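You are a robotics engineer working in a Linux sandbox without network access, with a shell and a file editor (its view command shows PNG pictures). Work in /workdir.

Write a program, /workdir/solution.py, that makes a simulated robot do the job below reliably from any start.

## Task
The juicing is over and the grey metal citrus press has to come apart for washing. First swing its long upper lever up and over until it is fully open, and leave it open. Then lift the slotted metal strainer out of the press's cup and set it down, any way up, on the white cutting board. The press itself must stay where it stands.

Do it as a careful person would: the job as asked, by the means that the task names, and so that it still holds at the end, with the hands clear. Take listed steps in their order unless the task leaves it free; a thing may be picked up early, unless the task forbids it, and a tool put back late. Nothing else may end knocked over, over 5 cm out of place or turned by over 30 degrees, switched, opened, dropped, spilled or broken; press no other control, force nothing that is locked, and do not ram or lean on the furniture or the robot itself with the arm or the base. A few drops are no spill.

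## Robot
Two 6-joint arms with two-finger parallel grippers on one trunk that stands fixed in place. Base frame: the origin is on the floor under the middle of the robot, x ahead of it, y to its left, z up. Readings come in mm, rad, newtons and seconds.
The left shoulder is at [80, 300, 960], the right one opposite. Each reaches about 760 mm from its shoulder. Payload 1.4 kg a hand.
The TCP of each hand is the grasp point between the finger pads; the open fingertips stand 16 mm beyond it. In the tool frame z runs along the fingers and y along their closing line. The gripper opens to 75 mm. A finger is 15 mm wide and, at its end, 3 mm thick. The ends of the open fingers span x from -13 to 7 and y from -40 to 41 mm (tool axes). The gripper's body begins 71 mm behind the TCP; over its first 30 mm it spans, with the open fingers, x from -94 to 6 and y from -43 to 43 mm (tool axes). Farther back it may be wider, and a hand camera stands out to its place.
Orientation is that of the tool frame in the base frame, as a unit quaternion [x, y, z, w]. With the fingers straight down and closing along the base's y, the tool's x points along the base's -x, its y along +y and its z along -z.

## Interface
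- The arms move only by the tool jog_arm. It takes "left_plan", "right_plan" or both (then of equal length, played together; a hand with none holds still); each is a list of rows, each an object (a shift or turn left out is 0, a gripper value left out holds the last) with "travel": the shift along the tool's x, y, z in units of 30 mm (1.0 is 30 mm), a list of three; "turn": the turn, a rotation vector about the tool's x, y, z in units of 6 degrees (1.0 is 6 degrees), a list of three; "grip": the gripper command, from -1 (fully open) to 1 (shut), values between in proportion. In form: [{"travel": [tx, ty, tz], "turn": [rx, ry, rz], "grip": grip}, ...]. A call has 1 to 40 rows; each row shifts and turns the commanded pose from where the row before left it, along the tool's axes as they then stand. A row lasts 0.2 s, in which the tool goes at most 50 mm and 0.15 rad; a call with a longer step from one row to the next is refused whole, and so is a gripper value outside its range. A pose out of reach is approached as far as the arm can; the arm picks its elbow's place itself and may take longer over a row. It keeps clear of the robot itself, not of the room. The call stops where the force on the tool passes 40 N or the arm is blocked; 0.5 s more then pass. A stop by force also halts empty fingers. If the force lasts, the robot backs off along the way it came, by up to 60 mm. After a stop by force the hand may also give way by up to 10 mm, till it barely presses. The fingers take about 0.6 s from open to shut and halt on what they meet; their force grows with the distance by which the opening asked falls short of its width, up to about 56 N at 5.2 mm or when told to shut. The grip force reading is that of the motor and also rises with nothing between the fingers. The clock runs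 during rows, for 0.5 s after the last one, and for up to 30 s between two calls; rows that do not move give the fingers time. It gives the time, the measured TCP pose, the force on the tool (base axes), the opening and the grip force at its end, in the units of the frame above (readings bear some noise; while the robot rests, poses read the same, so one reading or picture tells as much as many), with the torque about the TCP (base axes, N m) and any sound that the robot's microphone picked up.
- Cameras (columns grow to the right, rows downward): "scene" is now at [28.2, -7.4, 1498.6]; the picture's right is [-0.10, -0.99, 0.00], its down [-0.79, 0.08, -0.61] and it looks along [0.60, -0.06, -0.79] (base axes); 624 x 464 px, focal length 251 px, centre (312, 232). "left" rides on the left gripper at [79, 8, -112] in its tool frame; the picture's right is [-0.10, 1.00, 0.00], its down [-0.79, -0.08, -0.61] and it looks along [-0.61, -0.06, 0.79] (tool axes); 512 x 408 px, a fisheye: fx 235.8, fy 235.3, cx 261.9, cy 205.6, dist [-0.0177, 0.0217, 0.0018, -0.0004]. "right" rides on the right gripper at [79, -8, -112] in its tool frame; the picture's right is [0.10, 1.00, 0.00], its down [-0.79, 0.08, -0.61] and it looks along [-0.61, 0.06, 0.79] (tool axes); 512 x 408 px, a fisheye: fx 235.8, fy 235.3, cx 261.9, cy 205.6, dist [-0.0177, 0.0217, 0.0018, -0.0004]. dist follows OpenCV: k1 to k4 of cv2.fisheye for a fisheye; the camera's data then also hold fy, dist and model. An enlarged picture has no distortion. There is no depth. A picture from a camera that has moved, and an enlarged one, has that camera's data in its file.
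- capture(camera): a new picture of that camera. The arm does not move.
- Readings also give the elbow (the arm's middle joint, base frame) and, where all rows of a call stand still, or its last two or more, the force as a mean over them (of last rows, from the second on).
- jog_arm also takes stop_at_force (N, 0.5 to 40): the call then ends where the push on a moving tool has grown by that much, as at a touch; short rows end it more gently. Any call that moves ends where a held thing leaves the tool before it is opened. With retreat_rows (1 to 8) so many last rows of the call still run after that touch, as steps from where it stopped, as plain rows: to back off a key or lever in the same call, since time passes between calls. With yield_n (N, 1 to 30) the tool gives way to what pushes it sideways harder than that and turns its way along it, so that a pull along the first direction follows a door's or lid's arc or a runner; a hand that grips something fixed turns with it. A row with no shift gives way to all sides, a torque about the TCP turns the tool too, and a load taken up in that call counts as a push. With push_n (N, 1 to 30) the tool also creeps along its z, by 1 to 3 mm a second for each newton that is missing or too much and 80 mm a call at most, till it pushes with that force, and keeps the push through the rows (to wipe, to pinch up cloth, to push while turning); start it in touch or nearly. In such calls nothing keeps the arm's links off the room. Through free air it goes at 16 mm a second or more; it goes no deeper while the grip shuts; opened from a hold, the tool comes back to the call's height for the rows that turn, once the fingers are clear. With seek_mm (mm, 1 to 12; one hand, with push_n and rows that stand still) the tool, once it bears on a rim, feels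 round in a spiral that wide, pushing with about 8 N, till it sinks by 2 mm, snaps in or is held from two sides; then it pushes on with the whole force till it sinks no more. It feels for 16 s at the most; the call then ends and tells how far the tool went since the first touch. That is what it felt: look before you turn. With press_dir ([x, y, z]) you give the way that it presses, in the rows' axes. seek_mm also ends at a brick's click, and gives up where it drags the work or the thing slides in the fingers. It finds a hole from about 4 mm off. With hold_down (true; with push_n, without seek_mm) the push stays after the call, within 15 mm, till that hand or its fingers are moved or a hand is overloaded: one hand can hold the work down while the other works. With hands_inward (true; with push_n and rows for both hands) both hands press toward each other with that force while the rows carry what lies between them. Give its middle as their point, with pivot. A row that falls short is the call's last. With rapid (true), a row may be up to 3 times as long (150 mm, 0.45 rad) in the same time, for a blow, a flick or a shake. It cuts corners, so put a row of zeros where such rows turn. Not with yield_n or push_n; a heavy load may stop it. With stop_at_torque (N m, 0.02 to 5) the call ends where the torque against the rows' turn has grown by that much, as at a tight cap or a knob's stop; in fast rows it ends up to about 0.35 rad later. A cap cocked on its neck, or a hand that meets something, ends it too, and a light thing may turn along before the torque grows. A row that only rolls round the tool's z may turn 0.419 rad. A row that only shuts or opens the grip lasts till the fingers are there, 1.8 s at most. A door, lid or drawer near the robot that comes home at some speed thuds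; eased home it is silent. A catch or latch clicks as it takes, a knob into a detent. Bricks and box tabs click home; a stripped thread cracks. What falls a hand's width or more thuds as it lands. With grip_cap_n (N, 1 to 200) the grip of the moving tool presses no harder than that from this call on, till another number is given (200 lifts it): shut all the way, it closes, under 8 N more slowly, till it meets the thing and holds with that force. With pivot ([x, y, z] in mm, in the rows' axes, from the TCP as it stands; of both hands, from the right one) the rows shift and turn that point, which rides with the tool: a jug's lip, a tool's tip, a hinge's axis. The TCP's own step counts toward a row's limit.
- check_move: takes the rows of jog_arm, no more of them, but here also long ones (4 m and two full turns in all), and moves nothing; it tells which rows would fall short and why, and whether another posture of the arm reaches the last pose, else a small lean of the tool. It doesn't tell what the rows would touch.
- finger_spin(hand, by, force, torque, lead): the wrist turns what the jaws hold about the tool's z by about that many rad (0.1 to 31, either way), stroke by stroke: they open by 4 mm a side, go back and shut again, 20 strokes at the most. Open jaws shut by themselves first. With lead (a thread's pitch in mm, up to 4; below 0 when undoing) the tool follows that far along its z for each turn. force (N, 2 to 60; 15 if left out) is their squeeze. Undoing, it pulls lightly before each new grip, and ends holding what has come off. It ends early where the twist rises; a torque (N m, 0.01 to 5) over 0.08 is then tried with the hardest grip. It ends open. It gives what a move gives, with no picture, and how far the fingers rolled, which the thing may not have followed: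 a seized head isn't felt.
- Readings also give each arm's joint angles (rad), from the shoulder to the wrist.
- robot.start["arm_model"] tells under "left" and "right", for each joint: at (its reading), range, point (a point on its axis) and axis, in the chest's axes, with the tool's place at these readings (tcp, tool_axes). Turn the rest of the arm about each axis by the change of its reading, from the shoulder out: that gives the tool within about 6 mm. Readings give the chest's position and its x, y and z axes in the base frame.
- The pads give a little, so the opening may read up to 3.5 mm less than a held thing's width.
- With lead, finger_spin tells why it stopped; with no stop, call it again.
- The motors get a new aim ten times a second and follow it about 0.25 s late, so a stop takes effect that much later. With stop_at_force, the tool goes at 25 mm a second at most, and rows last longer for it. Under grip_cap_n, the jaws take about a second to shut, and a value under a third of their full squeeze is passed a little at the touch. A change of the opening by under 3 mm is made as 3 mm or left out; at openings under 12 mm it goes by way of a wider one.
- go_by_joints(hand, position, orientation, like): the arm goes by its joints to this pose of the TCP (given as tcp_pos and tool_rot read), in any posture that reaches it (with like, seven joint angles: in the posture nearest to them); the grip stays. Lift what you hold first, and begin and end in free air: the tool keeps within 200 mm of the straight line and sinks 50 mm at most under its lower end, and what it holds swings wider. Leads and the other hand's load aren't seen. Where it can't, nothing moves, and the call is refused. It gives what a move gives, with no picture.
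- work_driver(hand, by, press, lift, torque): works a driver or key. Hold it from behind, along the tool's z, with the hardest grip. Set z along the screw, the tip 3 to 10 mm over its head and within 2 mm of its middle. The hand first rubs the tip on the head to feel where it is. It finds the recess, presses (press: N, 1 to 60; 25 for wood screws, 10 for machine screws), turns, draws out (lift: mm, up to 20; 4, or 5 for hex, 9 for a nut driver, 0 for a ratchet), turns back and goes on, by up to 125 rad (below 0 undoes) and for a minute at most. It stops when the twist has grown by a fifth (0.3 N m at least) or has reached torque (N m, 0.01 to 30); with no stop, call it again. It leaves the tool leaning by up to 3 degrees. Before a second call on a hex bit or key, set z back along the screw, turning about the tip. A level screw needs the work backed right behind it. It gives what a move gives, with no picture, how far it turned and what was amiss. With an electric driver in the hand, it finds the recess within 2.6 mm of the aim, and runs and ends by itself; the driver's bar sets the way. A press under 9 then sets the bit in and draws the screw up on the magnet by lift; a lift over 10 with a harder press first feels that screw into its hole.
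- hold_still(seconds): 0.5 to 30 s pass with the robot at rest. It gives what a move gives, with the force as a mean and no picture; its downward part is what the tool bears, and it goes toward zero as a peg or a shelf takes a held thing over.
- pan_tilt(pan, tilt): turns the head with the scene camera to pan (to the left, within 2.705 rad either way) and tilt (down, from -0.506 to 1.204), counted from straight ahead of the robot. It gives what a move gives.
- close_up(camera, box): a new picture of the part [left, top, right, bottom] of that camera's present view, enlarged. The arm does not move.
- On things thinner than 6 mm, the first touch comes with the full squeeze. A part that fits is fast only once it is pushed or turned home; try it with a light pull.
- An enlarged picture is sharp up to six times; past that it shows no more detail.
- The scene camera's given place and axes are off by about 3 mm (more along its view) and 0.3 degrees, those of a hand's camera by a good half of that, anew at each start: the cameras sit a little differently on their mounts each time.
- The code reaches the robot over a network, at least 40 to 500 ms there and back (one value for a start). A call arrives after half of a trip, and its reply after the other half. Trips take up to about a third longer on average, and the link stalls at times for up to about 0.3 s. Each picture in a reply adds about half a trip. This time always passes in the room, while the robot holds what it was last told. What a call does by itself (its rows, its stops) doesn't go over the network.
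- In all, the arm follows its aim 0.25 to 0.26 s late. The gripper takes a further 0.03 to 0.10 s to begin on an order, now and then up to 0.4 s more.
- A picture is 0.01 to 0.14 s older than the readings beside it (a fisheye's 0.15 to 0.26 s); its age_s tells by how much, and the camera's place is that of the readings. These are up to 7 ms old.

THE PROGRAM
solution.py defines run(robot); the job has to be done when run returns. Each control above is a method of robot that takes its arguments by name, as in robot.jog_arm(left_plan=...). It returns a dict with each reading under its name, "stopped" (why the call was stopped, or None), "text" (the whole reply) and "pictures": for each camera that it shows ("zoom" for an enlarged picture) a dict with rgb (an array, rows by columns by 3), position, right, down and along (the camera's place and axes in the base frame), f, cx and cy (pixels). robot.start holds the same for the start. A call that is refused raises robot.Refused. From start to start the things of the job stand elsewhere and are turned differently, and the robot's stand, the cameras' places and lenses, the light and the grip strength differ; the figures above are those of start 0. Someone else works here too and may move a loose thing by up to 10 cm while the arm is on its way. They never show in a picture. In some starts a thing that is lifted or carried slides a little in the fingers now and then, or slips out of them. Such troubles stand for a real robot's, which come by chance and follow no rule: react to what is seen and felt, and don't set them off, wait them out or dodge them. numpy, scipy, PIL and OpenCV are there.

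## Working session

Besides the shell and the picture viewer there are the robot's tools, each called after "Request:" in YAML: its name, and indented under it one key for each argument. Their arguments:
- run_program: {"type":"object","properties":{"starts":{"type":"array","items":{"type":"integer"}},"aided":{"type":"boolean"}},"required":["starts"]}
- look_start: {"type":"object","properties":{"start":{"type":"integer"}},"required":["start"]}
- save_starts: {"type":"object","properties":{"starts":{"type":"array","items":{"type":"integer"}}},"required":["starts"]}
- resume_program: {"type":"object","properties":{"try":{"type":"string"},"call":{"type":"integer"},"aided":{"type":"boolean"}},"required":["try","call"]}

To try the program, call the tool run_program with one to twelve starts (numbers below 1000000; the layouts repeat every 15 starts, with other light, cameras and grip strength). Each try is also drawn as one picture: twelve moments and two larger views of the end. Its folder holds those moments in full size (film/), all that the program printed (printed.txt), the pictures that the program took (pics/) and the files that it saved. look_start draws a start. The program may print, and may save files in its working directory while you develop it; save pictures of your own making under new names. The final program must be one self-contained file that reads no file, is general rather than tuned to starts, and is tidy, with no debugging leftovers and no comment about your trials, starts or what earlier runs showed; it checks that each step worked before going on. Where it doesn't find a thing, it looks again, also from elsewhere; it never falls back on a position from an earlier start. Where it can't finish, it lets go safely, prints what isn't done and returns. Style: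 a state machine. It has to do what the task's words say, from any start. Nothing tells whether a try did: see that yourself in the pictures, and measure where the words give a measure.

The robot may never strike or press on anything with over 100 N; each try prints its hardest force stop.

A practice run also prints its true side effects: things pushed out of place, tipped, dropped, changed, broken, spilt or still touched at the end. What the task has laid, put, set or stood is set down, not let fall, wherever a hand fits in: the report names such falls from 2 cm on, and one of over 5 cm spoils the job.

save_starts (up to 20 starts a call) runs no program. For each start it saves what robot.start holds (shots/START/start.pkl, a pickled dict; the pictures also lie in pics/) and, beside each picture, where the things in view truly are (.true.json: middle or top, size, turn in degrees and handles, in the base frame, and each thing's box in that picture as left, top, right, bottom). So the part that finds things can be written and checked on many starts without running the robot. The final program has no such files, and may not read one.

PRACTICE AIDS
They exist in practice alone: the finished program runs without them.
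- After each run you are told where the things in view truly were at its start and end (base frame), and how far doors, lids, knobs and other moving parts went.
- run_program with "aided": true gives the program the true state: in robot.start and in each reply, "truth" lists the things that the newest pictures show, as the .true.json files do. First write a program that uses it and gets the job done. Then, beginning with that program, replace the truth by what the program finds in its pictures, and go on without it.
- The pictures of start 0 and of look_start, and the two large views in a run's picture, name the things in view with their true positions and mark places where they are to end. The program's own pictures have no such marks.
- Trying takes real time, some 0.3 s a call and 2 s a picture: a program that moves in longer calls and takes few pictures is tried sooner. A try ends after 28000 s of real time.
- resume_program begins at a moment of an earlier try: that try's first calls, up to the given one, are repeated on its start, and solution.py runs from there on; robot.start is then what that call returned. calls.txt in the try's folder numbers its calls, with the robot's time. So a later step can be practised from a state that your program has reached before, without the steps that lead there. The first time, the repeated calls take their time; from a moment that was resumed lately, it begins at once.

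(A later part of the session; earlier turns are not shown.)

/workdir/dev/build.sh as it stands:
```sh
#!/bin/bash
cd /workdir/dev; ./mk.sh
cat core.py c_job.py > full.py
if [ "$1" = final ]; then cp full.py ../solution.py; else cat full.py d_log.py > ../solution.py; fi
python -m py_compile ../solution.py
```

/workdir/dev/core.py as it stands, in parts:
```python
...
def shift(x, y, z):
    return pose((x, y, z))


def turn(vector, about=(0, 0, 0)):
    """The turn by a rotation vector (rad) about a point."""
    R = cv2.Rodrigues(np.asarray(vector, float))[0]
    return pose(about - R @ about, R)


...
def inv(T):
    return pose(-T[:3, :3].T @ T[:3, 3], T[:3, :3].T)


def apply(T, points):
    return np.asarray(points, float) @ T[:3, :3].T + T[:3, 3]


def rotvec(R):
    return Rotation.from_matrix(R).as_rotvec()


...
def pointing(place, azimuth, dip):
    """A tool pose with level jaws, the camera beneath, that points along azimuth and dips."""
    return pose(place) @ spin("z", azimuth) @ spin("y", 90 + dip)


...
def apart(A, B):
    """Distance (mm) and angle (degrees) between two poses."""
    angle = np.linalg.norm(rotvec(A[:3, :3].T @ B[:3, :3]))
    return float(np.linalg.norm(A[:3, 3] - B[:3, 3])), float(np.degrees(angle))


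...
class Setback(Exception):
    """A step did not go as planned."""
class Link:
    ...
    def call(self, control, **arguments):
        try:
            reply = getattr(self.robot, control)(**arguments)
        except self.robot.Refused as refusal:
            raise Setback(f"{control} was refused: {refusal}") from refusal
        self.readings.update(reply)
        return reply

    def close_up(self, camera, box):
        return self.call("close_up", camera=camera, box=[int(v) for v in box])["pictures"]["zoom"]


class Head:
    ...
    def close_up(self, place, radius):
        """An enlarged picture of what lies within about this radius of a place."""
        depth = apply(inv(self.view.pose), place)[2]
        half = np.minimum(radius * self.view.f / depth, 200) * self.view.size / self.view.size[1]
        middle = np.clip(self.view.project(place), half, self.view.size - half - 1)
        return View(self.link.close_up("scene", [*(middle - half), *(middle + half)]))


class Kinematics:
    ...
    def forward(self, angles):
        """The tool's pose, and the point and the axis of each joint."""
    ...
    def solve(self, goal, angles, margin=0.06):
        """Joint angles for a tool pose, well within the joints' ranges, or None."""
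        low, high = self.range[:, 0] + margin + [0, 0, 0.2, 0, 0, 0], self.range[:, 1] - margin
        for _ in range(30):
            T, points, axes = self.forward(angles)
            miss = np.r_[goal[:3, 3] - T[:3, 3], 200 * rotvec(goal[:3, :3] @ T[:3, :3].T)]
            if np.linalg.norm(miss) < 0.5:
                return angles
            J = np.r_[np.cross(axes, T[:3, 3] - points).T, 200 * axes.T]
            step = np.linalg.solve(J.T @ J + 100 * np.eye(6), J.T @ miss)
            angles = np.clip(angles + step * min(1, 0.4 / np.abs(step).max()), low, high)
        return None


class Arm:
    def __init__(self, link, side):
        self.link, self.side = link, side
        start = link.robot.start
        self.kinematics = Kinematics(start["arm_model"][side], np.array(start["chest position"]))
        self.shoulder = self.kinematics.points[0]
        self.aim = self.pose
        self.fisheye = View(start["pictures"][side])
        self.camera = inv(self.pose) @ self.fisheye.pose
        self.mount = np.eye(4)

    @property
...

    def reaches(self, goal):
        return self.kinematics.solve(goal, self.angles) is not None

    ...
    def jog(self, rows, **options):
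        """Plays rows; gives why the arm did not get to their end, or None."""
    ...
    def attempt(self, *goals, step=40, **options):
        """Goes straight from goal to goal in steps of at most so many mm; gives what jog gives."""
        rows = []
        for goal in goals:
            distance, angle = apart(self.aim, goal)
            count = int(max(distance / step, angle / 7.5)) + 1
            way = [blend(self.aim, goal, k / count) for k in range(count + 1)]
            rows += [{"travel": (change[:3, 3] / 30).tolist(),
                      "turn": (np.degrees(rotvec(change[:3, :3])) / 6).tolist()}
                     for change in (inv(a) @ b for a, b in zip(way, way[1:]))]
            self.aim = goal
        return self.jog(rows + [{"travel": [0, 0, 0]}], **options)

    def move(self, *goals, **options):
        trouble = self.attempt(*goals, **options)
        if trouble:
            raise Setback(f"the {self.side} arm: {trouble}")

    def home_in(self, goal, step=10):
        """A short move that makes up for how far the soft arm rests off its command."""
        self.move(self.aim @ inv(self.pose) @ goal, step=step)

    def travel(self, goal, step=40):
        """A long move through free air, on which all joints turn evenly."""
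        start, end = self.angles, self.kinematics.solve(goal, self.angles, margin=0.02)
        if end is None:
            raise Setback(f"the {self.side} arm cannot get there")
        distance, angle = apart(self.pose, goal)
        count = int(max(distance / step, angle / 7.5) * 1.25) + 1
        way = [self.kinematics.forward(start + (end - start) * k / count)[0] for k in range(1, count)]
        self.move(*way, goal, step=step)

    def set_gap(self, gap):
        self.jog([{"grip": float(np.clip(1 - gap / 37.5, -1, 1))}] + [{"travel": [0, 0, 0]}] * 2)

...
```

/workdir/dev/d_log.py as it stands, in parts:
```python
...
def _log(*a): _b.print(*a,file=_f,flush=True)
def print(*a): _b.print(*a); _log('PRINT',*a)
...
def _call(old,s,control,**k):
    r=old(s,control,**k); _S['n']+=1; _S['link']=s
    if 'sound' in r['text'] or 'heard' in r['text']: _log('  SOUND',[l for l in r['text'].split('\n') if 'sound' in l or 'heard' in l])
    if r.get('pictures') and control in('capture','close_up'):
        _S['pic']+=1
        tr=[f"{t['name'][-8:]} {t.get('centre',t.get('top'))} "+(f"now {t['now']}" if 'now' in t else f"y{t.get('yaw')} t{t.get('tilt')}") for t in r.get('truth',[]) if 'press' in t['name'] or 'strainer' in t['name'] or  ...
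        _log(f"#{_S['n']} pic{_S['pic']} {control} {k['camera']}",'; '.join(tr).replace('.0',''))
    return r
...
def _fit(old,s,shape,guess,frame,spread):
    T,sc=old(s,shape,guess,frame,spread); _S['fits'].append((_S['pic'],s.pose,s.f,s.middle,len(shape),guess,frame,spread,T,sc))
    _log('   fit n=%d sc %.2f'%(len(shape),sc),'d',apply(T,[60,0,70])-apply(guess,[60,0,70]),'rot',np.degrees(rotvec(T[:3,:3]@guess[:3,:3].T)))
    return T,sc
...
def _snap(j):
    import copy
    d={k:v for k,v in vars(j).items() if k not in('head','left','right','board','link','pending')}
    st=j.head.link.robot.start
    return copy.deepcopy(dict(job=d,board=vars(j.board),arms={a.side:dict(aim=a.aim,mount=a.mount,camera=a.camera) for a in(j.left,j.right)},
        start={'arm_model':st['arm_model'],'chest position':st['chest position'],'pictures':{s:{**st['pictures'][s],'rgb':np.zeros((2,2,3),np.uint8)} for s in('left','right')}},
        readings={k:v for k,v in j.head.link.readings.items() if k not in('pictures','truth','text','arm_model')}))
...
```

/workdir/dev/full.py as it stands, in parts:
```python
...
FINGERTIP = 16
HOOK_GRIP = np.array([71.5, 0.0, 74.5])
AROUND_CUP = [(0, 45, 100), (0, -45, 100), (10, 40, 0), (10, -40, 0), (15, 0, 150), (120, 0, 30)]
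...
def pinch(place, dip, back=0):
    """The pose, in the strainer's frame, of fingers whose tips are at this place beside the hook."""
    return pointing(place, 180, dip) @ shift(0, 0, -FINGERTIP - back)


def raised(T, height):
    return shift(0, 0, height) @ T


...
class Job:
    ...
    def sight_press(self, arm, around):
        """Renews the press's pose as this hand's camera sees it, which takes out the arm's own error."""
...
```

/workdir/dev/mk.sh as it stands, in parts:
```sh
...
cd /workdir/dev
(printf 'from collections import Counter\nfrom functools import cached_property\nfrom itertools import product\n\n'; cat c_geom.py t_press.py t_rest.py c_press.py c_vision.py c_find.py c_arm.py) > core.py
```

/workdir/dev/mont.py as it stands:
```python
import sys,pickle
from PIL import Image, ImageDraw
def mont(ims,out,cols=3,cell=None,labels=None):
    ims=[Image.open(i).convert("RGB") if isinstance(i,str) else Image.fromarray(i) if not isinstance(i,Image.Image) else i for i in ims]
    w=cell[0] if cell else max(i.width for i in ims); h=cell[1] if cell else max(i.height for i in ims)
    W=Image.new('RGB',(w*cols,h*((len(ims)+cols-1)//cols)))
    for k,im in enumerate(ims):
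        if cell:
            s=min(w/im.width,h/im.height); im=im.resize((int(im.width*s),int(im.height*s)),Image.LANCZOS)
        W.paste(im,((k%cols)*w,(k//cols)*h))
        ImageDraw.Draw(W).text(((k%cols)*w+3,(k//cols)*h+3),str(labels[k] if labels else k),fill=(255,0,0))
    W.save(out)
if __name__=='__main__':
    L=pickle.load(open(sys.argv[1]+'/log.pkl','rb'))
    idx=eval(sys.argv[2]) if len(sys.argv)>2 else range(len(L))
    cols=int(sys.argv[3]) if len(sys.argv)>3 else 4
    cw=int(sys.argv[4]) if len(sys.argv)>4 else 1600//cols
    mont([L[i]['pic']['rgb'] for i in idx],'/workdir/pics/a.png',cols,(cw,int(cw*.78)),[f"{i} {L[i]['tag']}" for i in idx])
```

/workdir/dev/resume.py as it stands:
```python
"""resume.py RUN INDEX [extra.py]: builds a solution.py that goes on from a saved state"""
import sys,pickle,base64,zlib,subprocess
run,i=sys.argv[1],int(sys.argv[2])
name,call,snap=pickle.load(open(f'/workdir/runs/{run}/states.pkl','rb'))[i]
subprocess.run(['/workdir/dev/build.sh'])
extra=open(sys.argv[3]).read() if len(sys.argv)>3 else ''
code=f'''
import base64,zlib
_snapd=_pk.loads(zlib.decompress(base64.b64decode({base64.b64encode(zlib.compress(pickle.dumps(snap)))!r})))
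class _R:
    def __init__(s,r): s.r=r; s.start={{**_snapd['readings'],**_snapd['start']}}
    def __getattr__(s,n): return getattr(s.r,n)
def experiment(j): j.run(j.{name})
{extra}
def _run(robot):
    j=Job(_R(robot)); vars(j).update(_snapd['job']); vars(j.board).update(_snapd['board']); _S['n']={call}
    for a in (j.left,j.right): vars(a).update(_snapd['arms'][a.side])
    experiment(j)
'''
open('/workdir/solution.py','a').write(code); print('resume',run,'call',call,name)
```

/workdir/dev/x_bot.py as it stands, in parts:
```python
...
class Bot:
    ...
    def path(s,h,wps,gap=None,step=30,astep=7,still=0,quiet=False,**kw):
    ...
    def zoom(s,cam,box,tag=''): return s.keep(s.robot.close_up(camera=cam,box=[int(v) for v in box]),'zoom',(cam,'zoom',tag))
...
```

```bash
cd /workdir; ls runs; for r in runs/005* runs/006* runs/007*; do echo "=== $r"; awk '/^def run/,0' $r/solution.py | cut -c1-220 | head -50; tail -25 $r/printed.txt | cut -c1-200; done
```

```text
002_start1
003_start1
004_start1
005_start1
006_start4
007_start1
008_start1
009_start15
009_start16
009_start17
009_start18
009_start19
009_start20
009_start21
009_start22
009_start23
009_start25
009_start26
009_start27
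010_start3
011_start3
012_start3
012_start4
013_start3
=== runs/005_start1
def run(robot):
    np.set_printoptions(suppress=True,precision=2,linewidth=200)
    b=Bot(robot)
    piv=np.array([550,112,1002.]); yaw=np.radians(63); u=-np.array([np.cos(yaw),np.sin(yaw),0]); a=np.cross(UP,u)
    tab=piv+u*74+[0,0,-14]
    def view(h,target,zdir,dist,yh,tag):
        R=frame(zdir,yh)
        b.go(h,target-R[:,2]*dist,R,still=1)
        b.snap(h,tag); b.zoom(h,[162,50,362,220],tag)
    def zd(az,el):
        az,el=np.radians([az,el]); return np.array([np.cos(az)*np.cos(el),np.sin(az)*np.cos(el),-np.sin(el)])
    b.go('right',[350,-200,1120],frame(zd(30,40),[-.5,.8,0]))
    view('right',tab,zd(45,55),110,a*-1,'a')
    view('right',tab,zd(55,52),70,a*-1,'b')
    b.scene_zoom(tab,52,'b')
    view('right',tab,zd(63,42),50,a*-1,'c')
    b.scene_zoom(tab,52,'c')
    view('right',tab,zd(63,30),50,a*-1,'d')
    b.go('right',[350,-200,1120],frame(zd(30,40),[-.5,.8,0]))
    view('left',tab,zd(-27,60),90,-u,'e')
    view('left',tab,zd(-27,40),70,-u,'f')
    view('left',tab,zd(-27,25),70,-u,'g')
    b.go('left',[330,330,1150],frame([1,0,-0.3],[0,1,0]))
    b.save()
33.5 right [ 349.  -199.5 1121.6] err [-1.   0.5  1.6] [-0.3  0.4  0.1] None F [0.6, -1.0, -0.3] gap 75.0 0.1 []
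35.9 right [ 471.5   -0.1 1081.1] err [-0.3 -1.6  3. ] [ 0.4 -0.2 -0.5] None F [-5.1, -3.6, -2.2] gap 75.0 0.2 []
37.4 right [ 489.8   11.8 1039.5] err [-1.9  1.  -3.7] [-0.2  0.4 -0.1] None F [1.6, 2.5, 1.4] gap 75.0 0.0 []
39.2 right [ 499.2   13.7 1015.9] err [-0.3  0.7 -5.6] [-0.6  0.7 -0.1] None F [5.5, 2.9, 2.9] gap 75.0 0.1 []
40.9 right [ 496.2    9.4 1008. ] err [-0.5  1.9 -5. ] [-0.8  0.2 -0. ] None F [4.0, 3.5, 1.7] gap 75.0 0.2 []
43.8 right [ 348.5 -198.5 1115.4] err [-1.5  1.5 -4.6] [0.1 0.5 0.6] None F [-0.6, 1.4, -2.7] gap 75.0 0.0 []
46.9 left [ 476.    70.4 1064.8] err [-0.3  3.9 -1.1] [ 0.5 -0.5  0.5] None F [-9.3, 6.3, -7.3] gap 35.7 0.0 []
48.6 left [ 469.7   74.5 1028.8] err [ 1.1  4.1 -4.2] [0.5 0.6 0.5] None F [6.3, -3.0, 2.9] gap 35.7 0.1 []
50.3 left [ 461.5   78.3 1014.6] err [ 1.6  3.4 -3. ] [0.3 0.7 0.5] None F [3.9, -1.1, 0.7] gap 35.7 0.1 []
53.5 left [ 331.5  332.5 1147.9] err [ 1.5  2.5 -2.1] [0.5 0.1 0.3] None F [0.7, 0.0, -5.0] gap 35.7 0.1 []
=== runs/006_start4
def run(robot):
    np.set_printoptions(suppress=True,precision=2,linewidth=200)
    b=Bot(robot)
    piv=np.array(truth(robot.start,'citrus press lever')['pivot']); yaw=np.radians(63); u=-np.array([np.cos(yaw),np.sin(yaw),0]); a=np.cross(UP,u)
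    F=np.c_[u,a,UP]; O=piv*[1,1,0]+[0,0,910]
    pts=np.array([[-8,45,100],[-8,-45,100],[10,40,0],[10,-40,0],[190,48,0],[190,-48,0],[170,0,80],[50,0,112]])@F.T+O
    ctr=piv+u*80+[0,0,-30]
    for h in ('left','right'):
        p,R=b.cmd[h]
        if p[2]<1020: b.go(h,[p[0],p[1],1020],R)
    b.scene_zoom(ctr,52,'shut')
    b.go('left',[330,280,1130],aim(0,40))
    last='left'
    for h,az,el,roll,dist in VIEWS:
        if h!=last:
            b.go('left',[330,330,1130],aim(0,40)); b.go('right',[330,-280,1130],aim(0,40)); last=h
        R=aim(az,el,roll)
        b.go(h,ctr-R[:,2]*dist+R[:,0]*-15,R,still=1)
        b.zoom(h,fisheye_box(h,*b.pose(h),pts,15),(az,el,roll))
    b.go('right',[330,-280,1130],aim(0,40))
    b.save()
1.7 right [ 298.1 -246.3 1017. ] err [-1.3 -0.2 -3. ] [-0.   0.5 -0. ] None F [-4.3, -1.6, -3.0] gap 75.1 0.2 []
4.9 left [ 330.9  280.2 1130.4] err [0.9 0.2 0.4] [-0.1  0.5 -0.3] None F [1.3, 2.3, 2.2] gap 75.1 0.1 []
7.3 left [ 413.6   93.1 1101.1] err [-2.4  2.6 -1.7] [0.4 0.1 0.8] None F [-2.3, 2.2, -2.9] gap 75.1 0.1 []
9.6 left [ 390.4  103.4 1069.3] err [ 1.2 -0.8 -0.7] [0.  0.4 0.3] None F [2.4, -0.5, 2.7] gap 75.1 0.0 []
13.9 left [ 408.4   77.6 1101.2] err [-1.1  0.6 -1. ] [-0.4  0.2  0.4] None F [-2.7, 3.9, -2.1] gap 75.1 0.1 []
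16.2 left [ 383.7   90.4 1068.3] err [ 0.9 -0.2 -1.2] [0.2 0.5 0.3] None F [2.5, -5.3, 2.4] gap 75.1 0.0 []
22.9 left [ 447.9  141.2 1090.4] err [-0.  -1.2 -1.8] [ 0.5 -0.1 -0.1] None F [-3.1, -0.1, -1.6] gap 75.1 0.1 []
28.2 left [ 388.1   37.9 1083. ] err [ 0.5 -0.8 -4. ] [-0.1  0.7  0.3] None F [4.6, -6.2, 4.3] gap 75.1 0.0 []
32.6 left [ 443.9  184.3 1095.4] err [-1.3 -1.1  2.5] [ 0.6 -0.7 -0. ] None F [-1.8, -0.8, -1.4] gap 75.1 0.0 []
36.2 left [389.6 121.3 999.5] err [0.7 0.2 1.5] [ 0.4 -0.4  0.1] None F [0.2, 1.7, 2.8] gap 75.1 0.1 []
43.2 left [375.6  93.7 998.2] err [ 0.3 -0.7  0.2] [-0.1  0.3  0.2] None F [2.1, -1.0, 0.3] gap 75.1 0.1 []
47.9 left [ 329.2  328.8 1128.1] err [-0.8 -1.2 -1.9] [ 0.6 -0.1 -0.1] None F [-1.5, -2.4, -5.1] gap 75.1 0.0 []
50.5 right [ 328.9 -279.5 1130.6] err [-1.1  0.5  0.6] [ 0.   0.3 -0.1] None F [-0.7, 1.6, 1.7] gap 75.1 0.0 []
53.3 right [ 413.9  -45.  1098. ] err [-1.5 -3.3 -1.2] [-0.4  0.7 -0.7] None F [-3.6, -3.7, -3.5] gap 75.1 0.1 []
55.7 right [ 451.1  -81.1 1106.9] err [-0.9 -0.7  1.3] [ 0.1 -0.3 -0.4] None F [1.1, 1.1, 1.4] gap 75.1 0.1 []
60.1 right [ 462.3  -95.4 1090.2] err [ 1.3  0.4 -3.9] [-0.6  0.3  0.3] None F [6.1, 2.0, 3.5] gap 75.1 0.0 []
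64.5 right [ 448.7  -91.5 1090.8] err [ 1.8 -1.2 -2.5] [-0.   0.8 -0.4] None F [4.1, 0.7, 2.6] gap 75.1 0.1 []
68.2 right [ 472.4 -114.  1093.7] err [-1.6 -0.4 -0.1] [-0.1 -0.3 -0.4] None F [-4.0, 1.4, -2.1] gap 75.1 0.0 []
71.2 right [ 385.9   -4.5 1091. ] err [ 0.2 -1.1 -0.6] [0.3 0.2 0.3] None F [-2.0, -3.1, -2.5] gap 75.1 0.1 []
77.1 right [ 376.7    5.2 1080.1] err [ 1.7  2.1 -1.3] [-0.3  0.   0. ] None F [0.1, -2.2, -1.7] gap 75.1 0.1 []
80.5 right [ 330.2 -279.  1126.6] err [ 0.2  1.  -3.4] [-0.1  0.2 -0.6] None F [-0.4, 1.3, -1.0] gap 75.1 0.1 []
=== runs/007_start1
def run(robot):
    b=Bot(robot); h='right'
    shape=BODY+HOOK+lever_at(143)
    P=pose((550,112,910))@spin('z',243)
    V=View(b.scene_zoom(apply(P,[50,0,70]),70,'open'))
    P,s=V.fit(shape,P,P,(8,8,3,.3,.3,3)); print('scene',P[:3,3],heading(P[:3,0]),s)
    G=pointing((70.5,0,74),180,27)@shift(0,0,-16)
    def look(P,tag):
        V=View(b.hand_zoom(h,apply(P,[[0,45,100],[0,-45,100],[10,40,0],[10,-40,0],[15,0,150],[120,0,30]]),tag))
        V.hide(placed(b.pose(h),fingers(b.r[h+'_finger_gap'])))
        P2,s=V.fit(shape,P,b.pose(h),(6,6,6,3,3,3))
        print(' look',tag,apply(P2,[72,0,76]),np.degrees(rotvec(P2[:3,:3]@P[:3,:3].T)),'%.2f'%s,'tip at',apply(inv(P2)@b.pose(h),[0,0,16]))
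        return P2
    b.go(h,pointing((350,-200,1120),30,35))
    b.go(h,P@G@shift(0,0,-70),still=1); P=look(P,'70')
    b.go(h,P@G@shift(0,0,-25),step=15,still=1); P=look(P,'25')
    b.go(h,b.cmd[h]@inv(b.pose(h))@P@G@shift(0,0,-8),step=8,still=1); P=look(P,'8')
    for k in range(4):
        b.go(h,b.cmd[h]@inv(b.pose(h))@P@G,step=5,still=1); P=look(P,'0')
        if apart(b.pose(h),P@G)[0]<1: break
    b.path(h,[],gap=24,still=2); P=look(P,'near')
    b.path(h,[],gap=0,still=3,grip_cap_n=200); look(P,'shut')
    b.scene_zoom(apply(P,[50,0,70]),52,'shut'); b.tr('press','strainer')
    for du,dz in ((0,10),(1,20),(3,20),(5,20),(6,25),(30,20)):
        b.go(h,pose(P[:3,:3]@[du,0,dz])@b.cmd[h],step=8,still=1)
        look(P,'up'); b.scene_zoom(apply(P,[50,0,110]),60,'up'); b.tr('press','strainer')
    b.save()
 look 0 [518.1  52.7 988.5] [ 0.  0. -0.] 0.61 tip at [69.3  0.5 74.4]
49.0 right [514.4  41.4 994.2] err [ 0.2 -2.7  2.1] [ 0.1 -0.4 -0.6] None F [-2.5, -1.9, 0.7] gap 27.9 33.7 []
 look near [512.2  53.2 988.9] [ 1.1 -0.5 -2.7] 0.66 tip at [67.2  6.7 74.1]
['stopped in row 3 (right hand): the held thing left the tool; the commanded pose is now the measured one']
51.0 right [513.9  41.  994.1] err [-0.3 -3.1  2. ] [ 0.2 -0.3 -0.4] stopped in row 3 (right hand): the held thing left the tool; the commanded pose is now the measured one F [-0.4, 0.4, 0.2] gap 11.7
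 look shut [514.6  52.6 988.4] [-0.1 -0.2  0.8] 0.64 tip at [68.5  4.  74.4]
[{'name': 'citrus press lever', 'centre': [567.0, 148.0, 1040.0], 'now': -0.0}, {'name': 'slotted strainer', 'centre': [528.0, 76.0, 965.0], 'size': [69.0, 89.0, 85.0], 'yaw': 64.0, 'tilt': 4, 'foot_t
52.9 right [513.5  40.  995.8] err [-0.4 -0.7 -8.3] [-0.4  0.4 -0.1] None F [-1.5, -1.1, -1.6] gap 11.7 57.3 []
 look up [515.3  51.7 989.9] [-0.8 -0.3  1.3] 0.62 tip at [69.1  3.1 74.5]
[{'name': 'citrus press lever', 'centre': [567.0, 148.0, 1040.0], 'now': -0.0}, {'name': 'slotted strainer', 'centre': [527.0, 75.0, 966.0], 'size': [69.0, 89.0, 85.0], 'yaw': 63.0, 'tilt': 4, 'foot_t
54.9 right [ 512.5   39.  1007.2] err [ -1.1  -0.2 -16.9] [-1.   1.4 -0.2] None F [-0.2, 0.1, -3.1] gap 11.4 56.9 []
 look up [515.2  52.  989.6] [-0.2 -0.3  0.9] 0.56 tip at [70.4  2.7 86. ]
[{'name': 'citrus press lever', 'centre': [567.0, 148.0, 1040.0], 'now': -0.0}, {'name': 'slotted strainer', 'centre': [526.0, 74.0, 976.0], 'size': [69.0, 89.0, 85.0], 'yaw': 64.0, 'tilt': 6, 'foot_t
56.9 right [ 511.7   37.1 1027.5] err [ -0.5   1.1 -16.5] [-1.2  1.8 -0.2] None F [0.4, -0.1, -3.2] gap 11.4 57.2 []
 look up [516.8  52.5 989. ] [-0.3  0.2  0.9] 0.51 tip at [ 73.4   1.2 107. ]
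[{'name': 'citrus press lever', 'centre': [567.0, 148.0, 1040.0], 'now': -0.0}, {'name': 'slotted strainer', 'centre': [524.0, 73.0, 996.0], 'size': [69.0, 89.0, 85.0], 'yaw': 64.0, 'tilt': 7, 'foot_t
59.0 right [ 509.6   32.6 1048.8] err [ -0.4   1.6 -15.1] [-1.1  1.8 -0.4] None F [-6.1, -1.3, -4.7] gap 11.4 57.6 []
 look up [516.3  51.2 990.8] [0.8 0.  0.8] 0.45 tip at [ 75.7   0.6 126.6]
[{'name': 'citrus press lever', 'centre': [567.0, 148.0, 1040.0], 'now': -0.0}, {'name': 'slotted strainer', 'centre': [521.0, 68.0, 1017.0], 'size': [69.0, 89.0, 85.0], 'yaw': 64.0, 'tilt': 8, 'foot_
61.2 right [ 506.5   28.1 1073. ] err [ -0.8   3.2 -15.7] [-1.1  1.8 -0.4] None F [-0.7, 0.2, -2.8] gap 11.4 56.7 []
 look up [515.7  51.5 988.7] [ 0.8 -0.5  1.2] 0.58 tip at [ 79.8   0.4 153.1]
[{'name': 'citrus press lever', 'centre': [567.0, 148.0, 1040.0], 'now': -0.0}, {'name': 'slotted strainer', 'centre': [518.0, 64.0, 1041.0], 'size': [69.0, 89.0, 85.0], 'yaw': 64.0, 'tilt': 9, 'foot_
63.7 right [ 494.6    1.6 1099.6] err [ 1.3  3.8 -8.4] [-0.6  1.  -0.3] None F [3.3, 2.4, 1.0] gap 11.4 57.2 []
 look up [515.5  51.4 988.8] [ 0.8 -0.5  1.3] 0.56 tip at [107.5   1.5 180.9]
[{'name': 'citrus press lever', 'centre': [567.0, 148.0, 1040.0], 'now': -0.0}, {'name': 'slotted strainer', 'centre': [507.0, 38.0, 1069.0], 'size': [69.0, 89.0, 85.0], 'yaw': 64.0, 'tilt': 8, 'foot_
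```

```bash
cd /workdir/dev; python - <<'E'
import pickle,numpy as np,sys
s=open('c_arm.py').read()
s=s.replace("if np.linalg.norm(miss) < 0.5:","if np.linalg.norm(miss) < 0.05:").replace("for _ in range(30):","for _ in range(40):")
s=s.replace('''class Arm:
    def __init__(self, link, side):''','''class Arm:
    SLACK = np.array([7, 20, 15, 13, 9, 8]) / 1000

    def __init__(self, link, side):''')
s=s.replace('''        self.aim = self.pose
        self.fisheye''','''        self.aim = self.pose
        self.lags = np.array([-self.SLACK, self.SLACK]) / 2
        self.fisheye''')
a=s.index("    def home_in("); b=s.index("    def travel(")
s=s[:a]+'''    def note_lags(self, before):
        """Keeps, for either way, how far each joint's command has to lead before friction lets it turn."""
        moved, lag = self.angles - before, self.joints_at(self.aim) - self.angles
        if np.abs(moved).max() > 0.15:
            self.lags = np.array([lag - self.SLACK * (moved > 0), lag + self.SLACK * (moved <= 0)])
        self.lags = np.where([moved < -0.003, moved > 0.003], lag, self.lags)
        self.lags = np.array([np.minimum(self.lags[0], lag), np.maximum(self.lags[1], lag)])

    def home_in(self, goal, step=10):
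        """A short move that makes up for how far the soft joints rest off their command."""
        start, miss = self.angles, self.joints_at(goal) - self.joints_at(self.pose)
        lag = np.select([miss < -0.001, miss > 0.001], self.lags, self.joints_at(self.aim) - start)
        self.move(*[self.kinematics.forward(q)[0] for q in (start + lag, start + lag + miss)], step=step)

    def settle(self, goal, tolerance, step=10):
        for _ in range(4):
            self.home_in(goal, step)
            if apart(self.pose, goal)[0] < tolerance:
                return

'''+s[b:]
s=s.replace('''        start, end = self.angles, self.kinematics.solve(goal, self.angles, margin=0.02)
        if end is None:
            raise Setback(f"the {self.side} arm cannot get there")
''','''        start, end = self.angles, self.joints_at(goal)
''')
s=s.replace('''    def reaches(self, goal):''','''    def joints_at(self, goal):
        angles = self.kinematics.solve(goal, self.angles, margin=-0.03)
        if angles is None:
            raise Setback(f"the {self.side} arm cannot get there")
        return angles

    def reaches(self, goal):''')
s=s.replace('''        return self.jog(rows + [{"travel": [0, 0, 0]}], **options)
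''','''        before = self.angles
        trouble = self.jog(rows + [{"travel": [0, 0, 0]}], **options)
        if not trouble:
            self.note_lags(before)
        return trouble
''')
s=s.replace('''    def set_gap(self, gap):
        self.jog([{"grip": float(np.clip(1 - gap / 37.5, -1, 1))}] + [{"travel": [0, 0, 0]}] * 2)''','''    def set_gap(self, gap, force=200):
        self.jog([{"grip": float(np.clip(1 - gap / 37.5, -1, 1))}] + [{"travel": [0, 0, 0]}] * 2, grip_cap_n=force)''')
open('c_arm.py','w').write(s)
s=open('d_log.py').read()
s=s.replace("dict(aim=a.aim,mount=a.mount,camera=a.camera)","dict(aim=a.aim,mount=a.mount,camera=a.camera,lags=a.lags)")
s=s.replace("""if 'press' in t['name'] or 'strainer' in t['name'] or t['name']=='board']""","""if t['name']=='citrus press' or 'strainer' in t['name']]""")
s=s.replace("_log('   fit n=%d sc %.2f'%(len(shape),sc),'d',apply(T,[60,0,70])-apply(guess,[60,0,70]),'rot',np.degrees(rotvec(T[:3,:3]@guess[:3,:3].T)))","_log('   fit n=%d sc %.2f'%(len(shape),sc),'d',apply(T,[60,0,70])-apply(guess,[60,0,70]),'rot',np.degrees(rotvec(T[:3,:3]@guess[:3,:3].T)))")
open('d_log.py','w').write(s)
E
./build.sh; python - <<'E'
import pickle,numpy as np
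from core import *
np.set_printoptions(suppress=True,precision=2)
st=pickle.load(open('../runs/012_start3/states.pkl','rb'))[6][2]['start']
K=Kinematics(st['arm_model']['right'],np.array(st['chest position'])); print(K.range)
R=pickle.load(open('../runs/013_start3/rec.pkl','rb'))
d=np.array([K.forward(q)[0][:3,3]-M[:3,3] for t,A,M,qc,q in R]); print(d.mean(0),d.std(0))
d=np.array([K.solve(M,q,0)-q for t,A,M,qc,q in R])*1000; print(d.mean(0),d.std(0))
E
cat > xb.py <<'E'
def side(j,tag):
    v=j.left.close_up(apply(j.press,[(20,0,60),(100,0,60),(20,0,120),(100,0,120)])); _log('   SIDE',tag)
def place(j,P,dip):
    arm=j.right
    for _ in range(4):
        arm.settle(j.press@pinch(P,dip),0.8,step=5); j.sight_press(arm,AROUND_CUP)
        miss=apply(inv(j.press)@arm.pose,(0,0,FINGERTIP))-P
        if (np.abs(miss)<(0.8,1.2,1.2)).all(): break
def experiment(j):
    arm=j.right; arm.set_gap(26); j.left.set_gap(75)
    j.left.travel(j.press@pointing((65,-85,110),90,15))
    arm.travel(raised(j.press @ pinch(HOOK_GRIP, 15, 80), 55)); j.sight_press(arm,AROUND_CUP)
    for back in (45,15):
        arm.home_in(j.press @ pinch(HOOK_GRIP, 22, back), step=15); j.sight_press(arm,AROUND_CUP)
    for P in ((74,0,74),(72,0,74),(70,0,74),(70,0,70),(68,0,70)):
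        _log('#### target',P); place(j,np.array(P,float),22); side(j,'open')
        arm.set_gap(0,15); side(j,'soft'); arm.set_gap(0); side(j,'hard')
        A=arm.aim; arm.move(raised(A,32),step=6); side(j,'up')
        arm.link.call('hold_still',seconds=5); side(j,'later')
        arm.move(A,step=6); arm.set_gap(26); arm.move(arm.aim@shift(0,0,-12)); j.sight_press(arm,AROUND_CUP)
E
python resume.py 012_start3 6 xb.py
```

```text
[[-2.58  3.02]
 [-1.54  2.06]
 [ 0.03  3.05]
 [-1.54  1.54]
 [ 0.03  3.11]
 [-2.06  2.06]]
[ 0.05 -0.07  0.23] [0.2  0.23 0.42]
[ 0.21  0.23  0.23 -0.    0.22 -0.17] [0.54 0.97 1.79 2.48 1.2  1.27]
resume 012_start3 call 26 grasp_hook
```

Request:
resume_program:
  try: "012_start3"
  call: 26
  aided: true

```text
start 3: the program crashed; ended at 213 s after 115 calls; force stops 0; side effects: slotted strainer was let fall 3 cm into its place; picture: runs/014_start3/film.png
truly, at the start (base frame, mm): citrus press lever middle [576.0, 65.0, 994.0], turned to 143.0 degrees (shut 143.0, open 0.0); slotted strainer middle [578.0, 73.0, 962.0], turned 63.0 degrees; board top [560.0, -324.0, 921.0], turned 90.0 degrees; seasoning sachet middle [474.0, 270.0, 915.0], turned -140.0 degrees; lemon half middle [480.0, -324.0, 937.0]; right front ring knob middle [190.0, 477.0, 840.0], turned to 0.0 degrees (shut 0.0, open 180.0); lemon middle [500.0, -414.0, 949.0], turned 120.0 degrees; plastic board middle [560.0, -324.0, 915.0], turned 90.0 degrees; dark blue dishcloth middle [504.0, 487.0, 919.0], its own corners [[648.0, 481.0, 914.0], [532.0, 625.0, 916.0], [368.0, 490.0, 913.0], [474.0, 356.0, 918.0]], 82% lying open; avocado chunk middle [581.0, 275.0, 932.0]; avocado chunk middle [584.0, 310.0, 936.0]; tomato piece middle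 [591.0, 266.0, 944.0]; tablespoon middle [574.0, 265.0, 972.0], turned -11.0 degrees; avocado chunk middle [600.0, 348.0, 934.0]; avocado chunk middle [611.0, 284.0, 937.0]; tomato piece middle [609.0, 273.0, 953.0]
truly, at the end (base frame, mm): citrus press lever middle [616.0, 148.0, 1040.0], turned to -0.0 degrees (shut 143.0, open 0.0); slotted strainer middle [579.0, 75.0, 964.0], turned 65.0 degrees; citrus press middle [562.0, 32.0, 960.0], turned 65.0 degrees; seasoning sachet middle [474.0, 270.0, 915.0], turned -140.0 degrees; tablespoon middle [574.0, 265.0, 972.0], turned -11.0 degrees; peeled avocado half middle [628.0, 248.0, 929.0]; avocado chunk middle [581.0, 275.0, 932.0]; tomato piece middle [612.0, 292.0, 955.0]; avocado chunk middle [611.0, 284.0, 937.0]; peeled avocado half middle [692.0, 247.0, 929.0]; avocado chunk middle [584.0, 310.0, 936.0]; peeled avocado half middle [681.0, 285.0, 950.0]; tomato piece middle [614.0, 336.0, 961.0]; clear food tub middle [658.0, 309.0, 946.0], turned 90.0 degrees; tomato piece middle [608.0, 353.0, 959.0]; avocado chunk middle [600.0, 348.0, 934.0]
truly, parts that move: citrus press lever turns from 143 (shut) to 0 (open) degrees: 143 at the start, -0 to 143 on the way, -0 at the end; right front ring knob turns from 0 (shut) to 180 (open) degrees: 0 at the start, 0 to 0 on the way, 0 at the end
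Traceback (most recent call last):
  File "solution.py", line 952, in run
    try: _run(robot)
         ~~~~^^^^^^^
  File "solution.py", line 985, in _run
    experiment(j)
    ~~~~~~~~~~^^^
  File "solution.py", line 978, in experiment
    A=arm.aim; arm.move(raised(A,32),step=6); side(j,'up')
               ~~~~~~~~^^^^^^^^^^^^^^^^^^^^^
  File "solution.py", line 638, in move
    raise Setback(f"the {self.side} arm: {trouble}")
<run_path>.Setback: the right arm: stopped in row 7 (right hand): the held thing left the tool; the commanded pose is now the measured one
```

```bash
cd /workdir; cat runs/014_start3/log.txt | grep -v 'fit n=' | sed 's/ az 6. dip 2.//; s/close_up //; s/ F \[[^]]*\]//' | cut -c1-150 | tr '\n' '|' | sed 's/|   / /g' | tr '|' '\n'
```

```text
#27 48.3s right 3r [ 249.4 -488.8 1056. ] az -45 dip 71 err [-0.6  1.2 -4. ] gap 26.4 0.1 
#28 49.8s left 3r [ 301.9  379.  1077. ] az 15 dip 62 err [ 1.9 -1.   2. ] gap 75.0 0.0 
#29 53.2s left 13r [ 496.    86.8 1024.4] az -25 dip 15 err [-0.6 -0.1  4.4] gap 75.0 0.1 
#30 58.3s right 21r [ 531.1  -39.5 1064.3] az 65 dip 15 err [-0.9 -0.6 -0. ] gap 26.4 0.0 
#31 pic1 right strainer [578, 73, 962] y65 t0; us press [560, 31, 960] y65 t0 tip [151.4   4.4 146.9]
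#32 61.1s right 7r [ 543.2   -4.1 1009.5] err [-1.7 -1.4  1.3] gap 26.4 0.0 
#33 pic2 right strainer [578, 73, 962] y65 t0; us press [560, 31, 960] y65 t0 tip [115.7   2.3  90.3]
#34 63.4s right 5r [ 554.2   24.1 1000.3] err [-2.8 -2.6 -0.4] gap 26.4 0.2 
#35 pic3 right strainer [578, 73, 962] y65 t0; us press [560, 31, 960] y65 t0 tip [87.8  1.  83.3]
#### target (74, 0, 74)
#36 66.0s right 6r [559.1  37.4 990.3] err [-2.9 -2.6 -1.5] gap 26.4 0.1 
#37 67.5s right 4r [559.6  37.1 990.6] err [ 1.9 -0.6 -5.9] gap 26.4 0.2 
#38 68.8s right 3r [558.5  36.6 986.7] err [ 2.2 -0.2 -8.1] gap 26.4 0.0 
#39 70.3s right 4r [560.1  35.1 991.6] err [ -0.7   1.2 -13.5] gap 26.4 0.1 
#40 pic4 right strainer [578, 73, 962] y65 t0; us press [560, 31, 960] y65 t0 tip [73.5 -0.8 73.3]
#41 pic5 left strainer [578, 73, 962] y65 t0; us press [560, 31, 960] y65 t0 SIDE open
#42 73.5s right 3r [560.7  34.6 993.6] err [ -0.1   0.7 -11.5] gap 10.1 9.8 
#43 pic6 left strainer [577, 73, 963] y64 t1; us press [560, 31, 960] y65 t0 SIDE soft
#44 75.0s right 3r [560.5  34.5 993.2] err [ -0.3   0.6 -11.9] gap 9.4 50.3 
#45 pic7 left strainer [578, 73, 963] y64 t1; us press [560, 31, 960] y65 t0 SIDE hard
#46 77.4s right 7r [ 561.3   34.3 1017.8] err [  0.5   0.4 -19.3] gap 8.8 49.8 
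#47 pic8 left strainer [578, 72, 981] y65 t9; us press [560, 31, 960] y65 t0 SIDE up
#49 pic9 left strainer [577, 72, 981] y65 t9; us press [560, 31, 960] y65 t0 SIDE later
#50 85.9s right 7r [560.9  34.  999.3] err [ 0.1  0.1 -5.8] gap 8.8 50.3 
#51 87.5s right 3r [560.4  34.2 998.2] err [-0.4  0.3 -6.9] gap 25.9 0.0 
#52 88.6s right 2r [ 558.1   25.1 1000.8] err [ 2.3  1.4 -8.2] gap 25.9 0.0 
#53 pic10 right strainer [578, 74, 964] y65 t2; us press [560, 31, 960] y65 t0 tip [85.   0.5 80.2]
#### target (72, 0, 74)
#54 91.3s right 7r [564.1  39.1 998.4] err [ 0.7 -1.7  3.6] gap 25.9 0.0 
#55 93.0s right 5r [562.2  34.9 990. ] err [0.5 0.8 7.3] gap 25.9 0.1 
#56 95.6s right 9r [565.   38.8 999.4] err [  0.2  -1.4 -14.8] gap 25.9 0.1 
#57 97.2s right 4r [564.1  37.1 996.8] err [ 1.6  1.9 -6.7] gap 25.9 0.1 
#58 pic11 right strainer [578, 74, 964] y65 t2; us press [560, 31, 960] y65 t0 tip [74.6  4.6 77.5]
#59 99.4s right 4r [561.4  41.6 996.3] az 63 dip 19 err [ 1.8 -0.5 -7.3] gap 25.9 0.1 
#60 100.7s right 3r [560.6  41.8 993.5] az 63 dip 19 err [ 1.6 -0.4 -6.7] gap 25.9 0.1 
#61 pic12 right strainer [578, 74, 964] y65 t2; us press [560, 31, 960] y65 t0 tip [70.3 -1.2 74.2]
#62 103.0s right 5r [561.   40.2 994.5] err [-1.   1.1  4.8] gap 25.9 0.0 
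#63 104.3s right 3r [562.5  39.2 992.4] err [-0.8  1.4  4.1] gap 25.9 0.1 
#64 106.0s right 5r [562.6  39.6 993.5] err [ 2.6  1.2 -6.7] gap 25.9 0.1 
#65 107.3s right 3r [560.2  38.8 991. ] err [ 3.4  1.7 -5.6] gap 25.9 0.1 
#66 pic13 right strainer [578, 74, 964] y65 t2; us press [560, 31, 960] y65 t0 tip [70.1 -2.2 72. ]
#67 109.4s right 4r [560.2  37.8 993.1] err [ -0.    2.5 -11.3] gap 25.9 0.1 
#68 111.2s right 5r [560.   35.3 992.5] err [-2.2  1.3  2.3] gap 25.9 0.1 
#69 112.7s right 4r [560.8  38.4 992.4] err [0.6 0.3 6.9] gap 25.9 0.0 
#70 114.6s right 6r [561.6  35.4 992.5] err [ -1.8   2.  -12.2] gap 25.9 0.0 
#71 pic14 right strainer [578, 74, 964] y65 t2; us press [560, 31, 960] y65 t0 tip [73.8 -3.  68.2]
#72 pic15 left strainer [578, 74, 964] y65 t2; us press [560, 31, 960] y65 t0 SIDE open
#73 118.0s right 3r [562.9  34.8 994. ] err [ -0.5   1.4 -10.7] gap 9.4 16.4 
#74 pic16 left strainer [579, 73, 964] y66 t2; us press [560, 30, 960] y65 t0 SIDE soft
#75 119.7s right 3r [562.8  34.9 993.9] err [ -0.6   1.5 -10.8] gap 8.8 50.1 
#76 pic17 left strainer [579, 73, 964] y66 t2; us press [560, 30, 960] y65 t0 SIDE hard
#77 122.1s right 7r [ 563.3   33.9 1017.6] err [ -0.1   0.5 -19.1] gap 8.8 50.0 
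#78 pic18 left strainer [579, 72, 987] y65 t3; us press [560, 30, 960] y65 t0 SIDE up
#80 pic19 left strainer [579, 72, 987] y65 t3; us press [560, 30, 960] y65 t0 SIDE later
#81 130.4s right 7r [563.   33.9 999.6] err [-0.4  0.5 -5.1] gap 8.8 50.5 
#82 131.9s right 3r [ 564.1   34.4 1000.7] err [ 0.7  1.  -4. ] gap 25.9 0.0 
#83 133.1s right 2r [560.2  24.9 999.2] err [ 1.8  1.6 -9.6] gap 25.9 0.1 
#84 pic20 right strainer [578, 73, 963] y65 t1; us press [560, 30, 960] y65 t0 tip [84.5  2.2 78.6]
#### target (70, 0, 74)
#85 136.0s right 8r [566.6  38.4 997.8] err [ 0.1 -1.8  3.3] gap 25.9 0.1 
#86 137.3s right 3r [566.2  39.6 996.1] err [ 2.4 -1.7  4.1] gap 25.9 0.0 
#87 139.1s right 5r [563.6  37.7 995.2] err [ 2.5  0.8 -8.1] gap 25.9 0.1 
#88 140.8s right 5r [565.8  39.6 996.2] err [-0.6 -0.6  4.8] gap 25.9 0.0 
#89 pic21 right strainer [578, 73, 963] y65 t1; us press [560, 30, 960] y65 t0 tip [72.9  6.5 78. ]
#90 143.8s right 7r [562.   43.6 993.9] az 63 dip 19 err [ 1.7 -1.9 -9.4] gap 25.9 0.2 
#91 145.7s right 6r [561.2  44.6 989.9] az 63 dip 19 err [ 1.9 -2.3  5.5] gap 25.9 0.0 
#92 147.6s right 6r [560.7  44.9 990.4] err [  1.5  -2.8 -12.4] gap 25.9 0.0 
#93 148.9s right 3r [560.9  45.1 991.5] az 63 dip 19 err [  2.2  -4.2 -14.2] gap 25.9 0.4 
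#94 pic22 right strainer [578, 73, 963] y65 t1; us press [560, 31, 960] y65 t0 tip [68.1 -3.9 70.1]
#95 151.7s right 7r [563.8  41.2 993.7] err [-0.1 -1.8  0.3] gap 25.9 0.0 
#96 152.9s right 3r [563.5  41.2 994.4] err [-1.2 -2.1 -1. ] gap 25.9 0.0 
#97 154.2s right 3r [565.9  41.6 997.7] err [-1.7 -0.7  1.5] gap 25.9 0.2 
#98 155.9s right 5r [ 567.4   42.4 1001.8] err [ 2.5  0.8 -6.4] gap 25.9 0.1 
#99 pic23 right strainer [578, 73, 963] y65 t1; us press [560, 31, 960] y65 t0 tip [64.1  3.2 81. ]
#100 158.3s right 5r [559.9  40.2 993. ] err [ 2.4 -0.2 -7.8] gap 25.9 0.1 
#101 159.6s right 3r [561.5  38.4 994.3] err [ 1.3  1.  -8. ] gap 25.9 0.1 
#102 pic24 right strainer [578, 73, 963] y65 t1; us press [560, 31, 960] y65 t0 tip [70.9  0.3 75.3]
#103 pic25 left strainer [578, 73, 963] y65 t1; us press [560, 31, 960] y65 t0 SIDE open
#104 163.0s right 3r [561.9  37.8 994. ] err [ 1.7  0.4 -8.3] gap 11.2 18.3 
#105 pic26 left strainer [578, 73, 964] y64 t2; us press [560, 31, 960] y65 t0 SIDE soft
#106 164.6s right 3r [561.7  38.1 994. ] err [ 1.5  0.7 -8.3] gap 10.7 43.7 
#107 pic27 left strainer [578, 73, 964] y64 t2; us press [560, 31, 960] y65 t0 SIDE hard
#108 167.0s right 7r [ 560.    37.  1014.8] err [ -0.2  -0.4 -19.5] gap 9.6 38.2 
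#109 pic28 left strainer [575, 71, 981] y64 t8; us press [560, 31, 960] y65 t0 SIDE up
#111 pic29 left strainer [575, 71, 981] y64 t8; us press [560, 31, 960] y65 t0 SIDE later
#112 175.3s right 7r [ 561.1   37.5 1002. ] az 64 dip 19 err [ 0.9  0.1 -0.3] gap 9.5 37.6 
#113 176.8s right 3r [561.   37.5 999.9] az 64 dip 19 err [ 0.8  0.1 -2.4] gap 26.5 0.1 
#114 177.9s right 2r [555.6  30.  995.7] err [  0.4   2.8 -10.5] gap 26.5 0.0 
#115 pic30 right strainer [578, 73, 965] y64 t4; us press [560, 31, 960] y65 t0 tip [79.7 -3.4 77. ]
#### target (70, 0, 70)
#116 180.7s right 7r [565.2  38.4 992.9] err [-0.1 -0.9  3.9] gap 26.5 0.0 
#117 182.3s right 5r [563.2  37.3 990. ] err [ 2.5  0.2 -7.4] gap 26.5 0.0 
#118 184.0s right 5r [562.3  37.  988.6] err [-0.4 -1.3  3.3] gap 26.5 0.1 
#119 185.4s right 3r [563.3  37.6 989. ] err [ 1.5 -1.   6. ] gap 26.5 0.1 
#120 pic31 right strainer [578, 73, 965] y64 t4; us press [560, 31, 960] y65 t0 tip [73.4  1.4 69.5]
#121 187.5s right 4r [564.4  39.3 989.6] err [-1.1 -0.2  2.7] gap 26.5 0.1 
#122 188.8s right 3r [564.4  42.  990.2] err [ 1.  -1.7  3.3] gap 26.5 0.1 
#123 190.5s right 5r [565.1  41.3 992.1] err [ 2.4  1.  -6.4] gap 26.5 0.1 
#124 191.9s right 3r [563.6  40.6 988.2] err [ 2.   0.5 -7.9] gap 26.5 0.1 
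#125 pic32 right strainer [578, 74, 963] y64 t1; us press [560, 31, 960] y65 t0 tip [69.5 -1.6 67.9]
#126 194.2s right 5r [563.8  39.6 988.8] err [-0.9  0.1  1.9] gap 26.5 0.0 
#127 195.5s right 3r [565.9  39.3 991.4] err [-0.7 -0.3  2.1] gap 26.5 0.1 
#128 197.1s right 4r [565.1  39.  988.4] err [2.4 0.7 7.1] gap 26.5 0.2 
#129 199.0s right 6r [564.3  39.5 989. ] err [  0.5  -0.2 -12.5] gap 26.5 0.0 
#130 pic33 right strainer [578, 74, 963] y64 t1; us press [560, 31, 960] y65 t0 tip [66.5 -0.8 67.6]
#131 200.9s right 3r [563.3  36.6 991.6] err [ 0.8  2.5 -7.6] gap 26.5 0.2 
#132 202.2s right 3r [563.1  35.6 990.2] err [ 0.6  2.2 -8.4] gap 26.5 0.0 
#133 204.0s right 5r [563.8  36.3 990.4] err [-0.4  0.6  2.3] gap 26.5 0.0 
#134 205.7s right 5r [563.4  35.2 990.5] err [ 1.5  1.7 -8.4] gap 26.5 0.1 
#135 pic34 right strainer [578, 74, 963] y64 t1; us press [560, 31, 960] y65 t0 tip [72.1 -0.8 67.6]
#136 pic35 left strainer [578, 74, 963] y64 t1; us press [560, 31, 960] y65 t0 SIDE open
#137 209.3s right 3r [562.9  34.9 990.8] err [ 1.   1.4 -8.1] gap 9.9 14.1 
#138 pic36 left strainer [579, 74, 963] y65 t1; us press [561, 30, 960] y65 t0 SIDE soft
#139 211.0s right 3r [562.7  34.8 990.6] err [ 0.8  1.3 -8.3] gap 9.4 50.2 
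#140 pic37 left strainer [579, 74, 963] y65 t1; us press [561, 30, 960] y65 t0 SIDE hard
#141 213.1s right 7r [ 563.2   33.  1017. ] err [  1.3  -0.5 -13.9] gap 0.0 34.1 stopped in row 7 (right hand): the held thing left the tool; the comm
```

```bash
cd /workdir; python -c "
import sys,glob; sys.path.insert(0,'dev')
from mont import mont
from PIL import Image
F=sorted(glob.glob('runs/014_start3/pics/*zoom.png')); print(len(F), Image.open(F[4]).size)
idx=[5,7,8,15,17,18,25,27,28,35,36,37]
mont([Image.open(F[i-1]).convert('RGB').rotate(180) for i in idx],'/tmp/m.png',3,(500,400),idx)"
```

```text
38 (512, 512)
```

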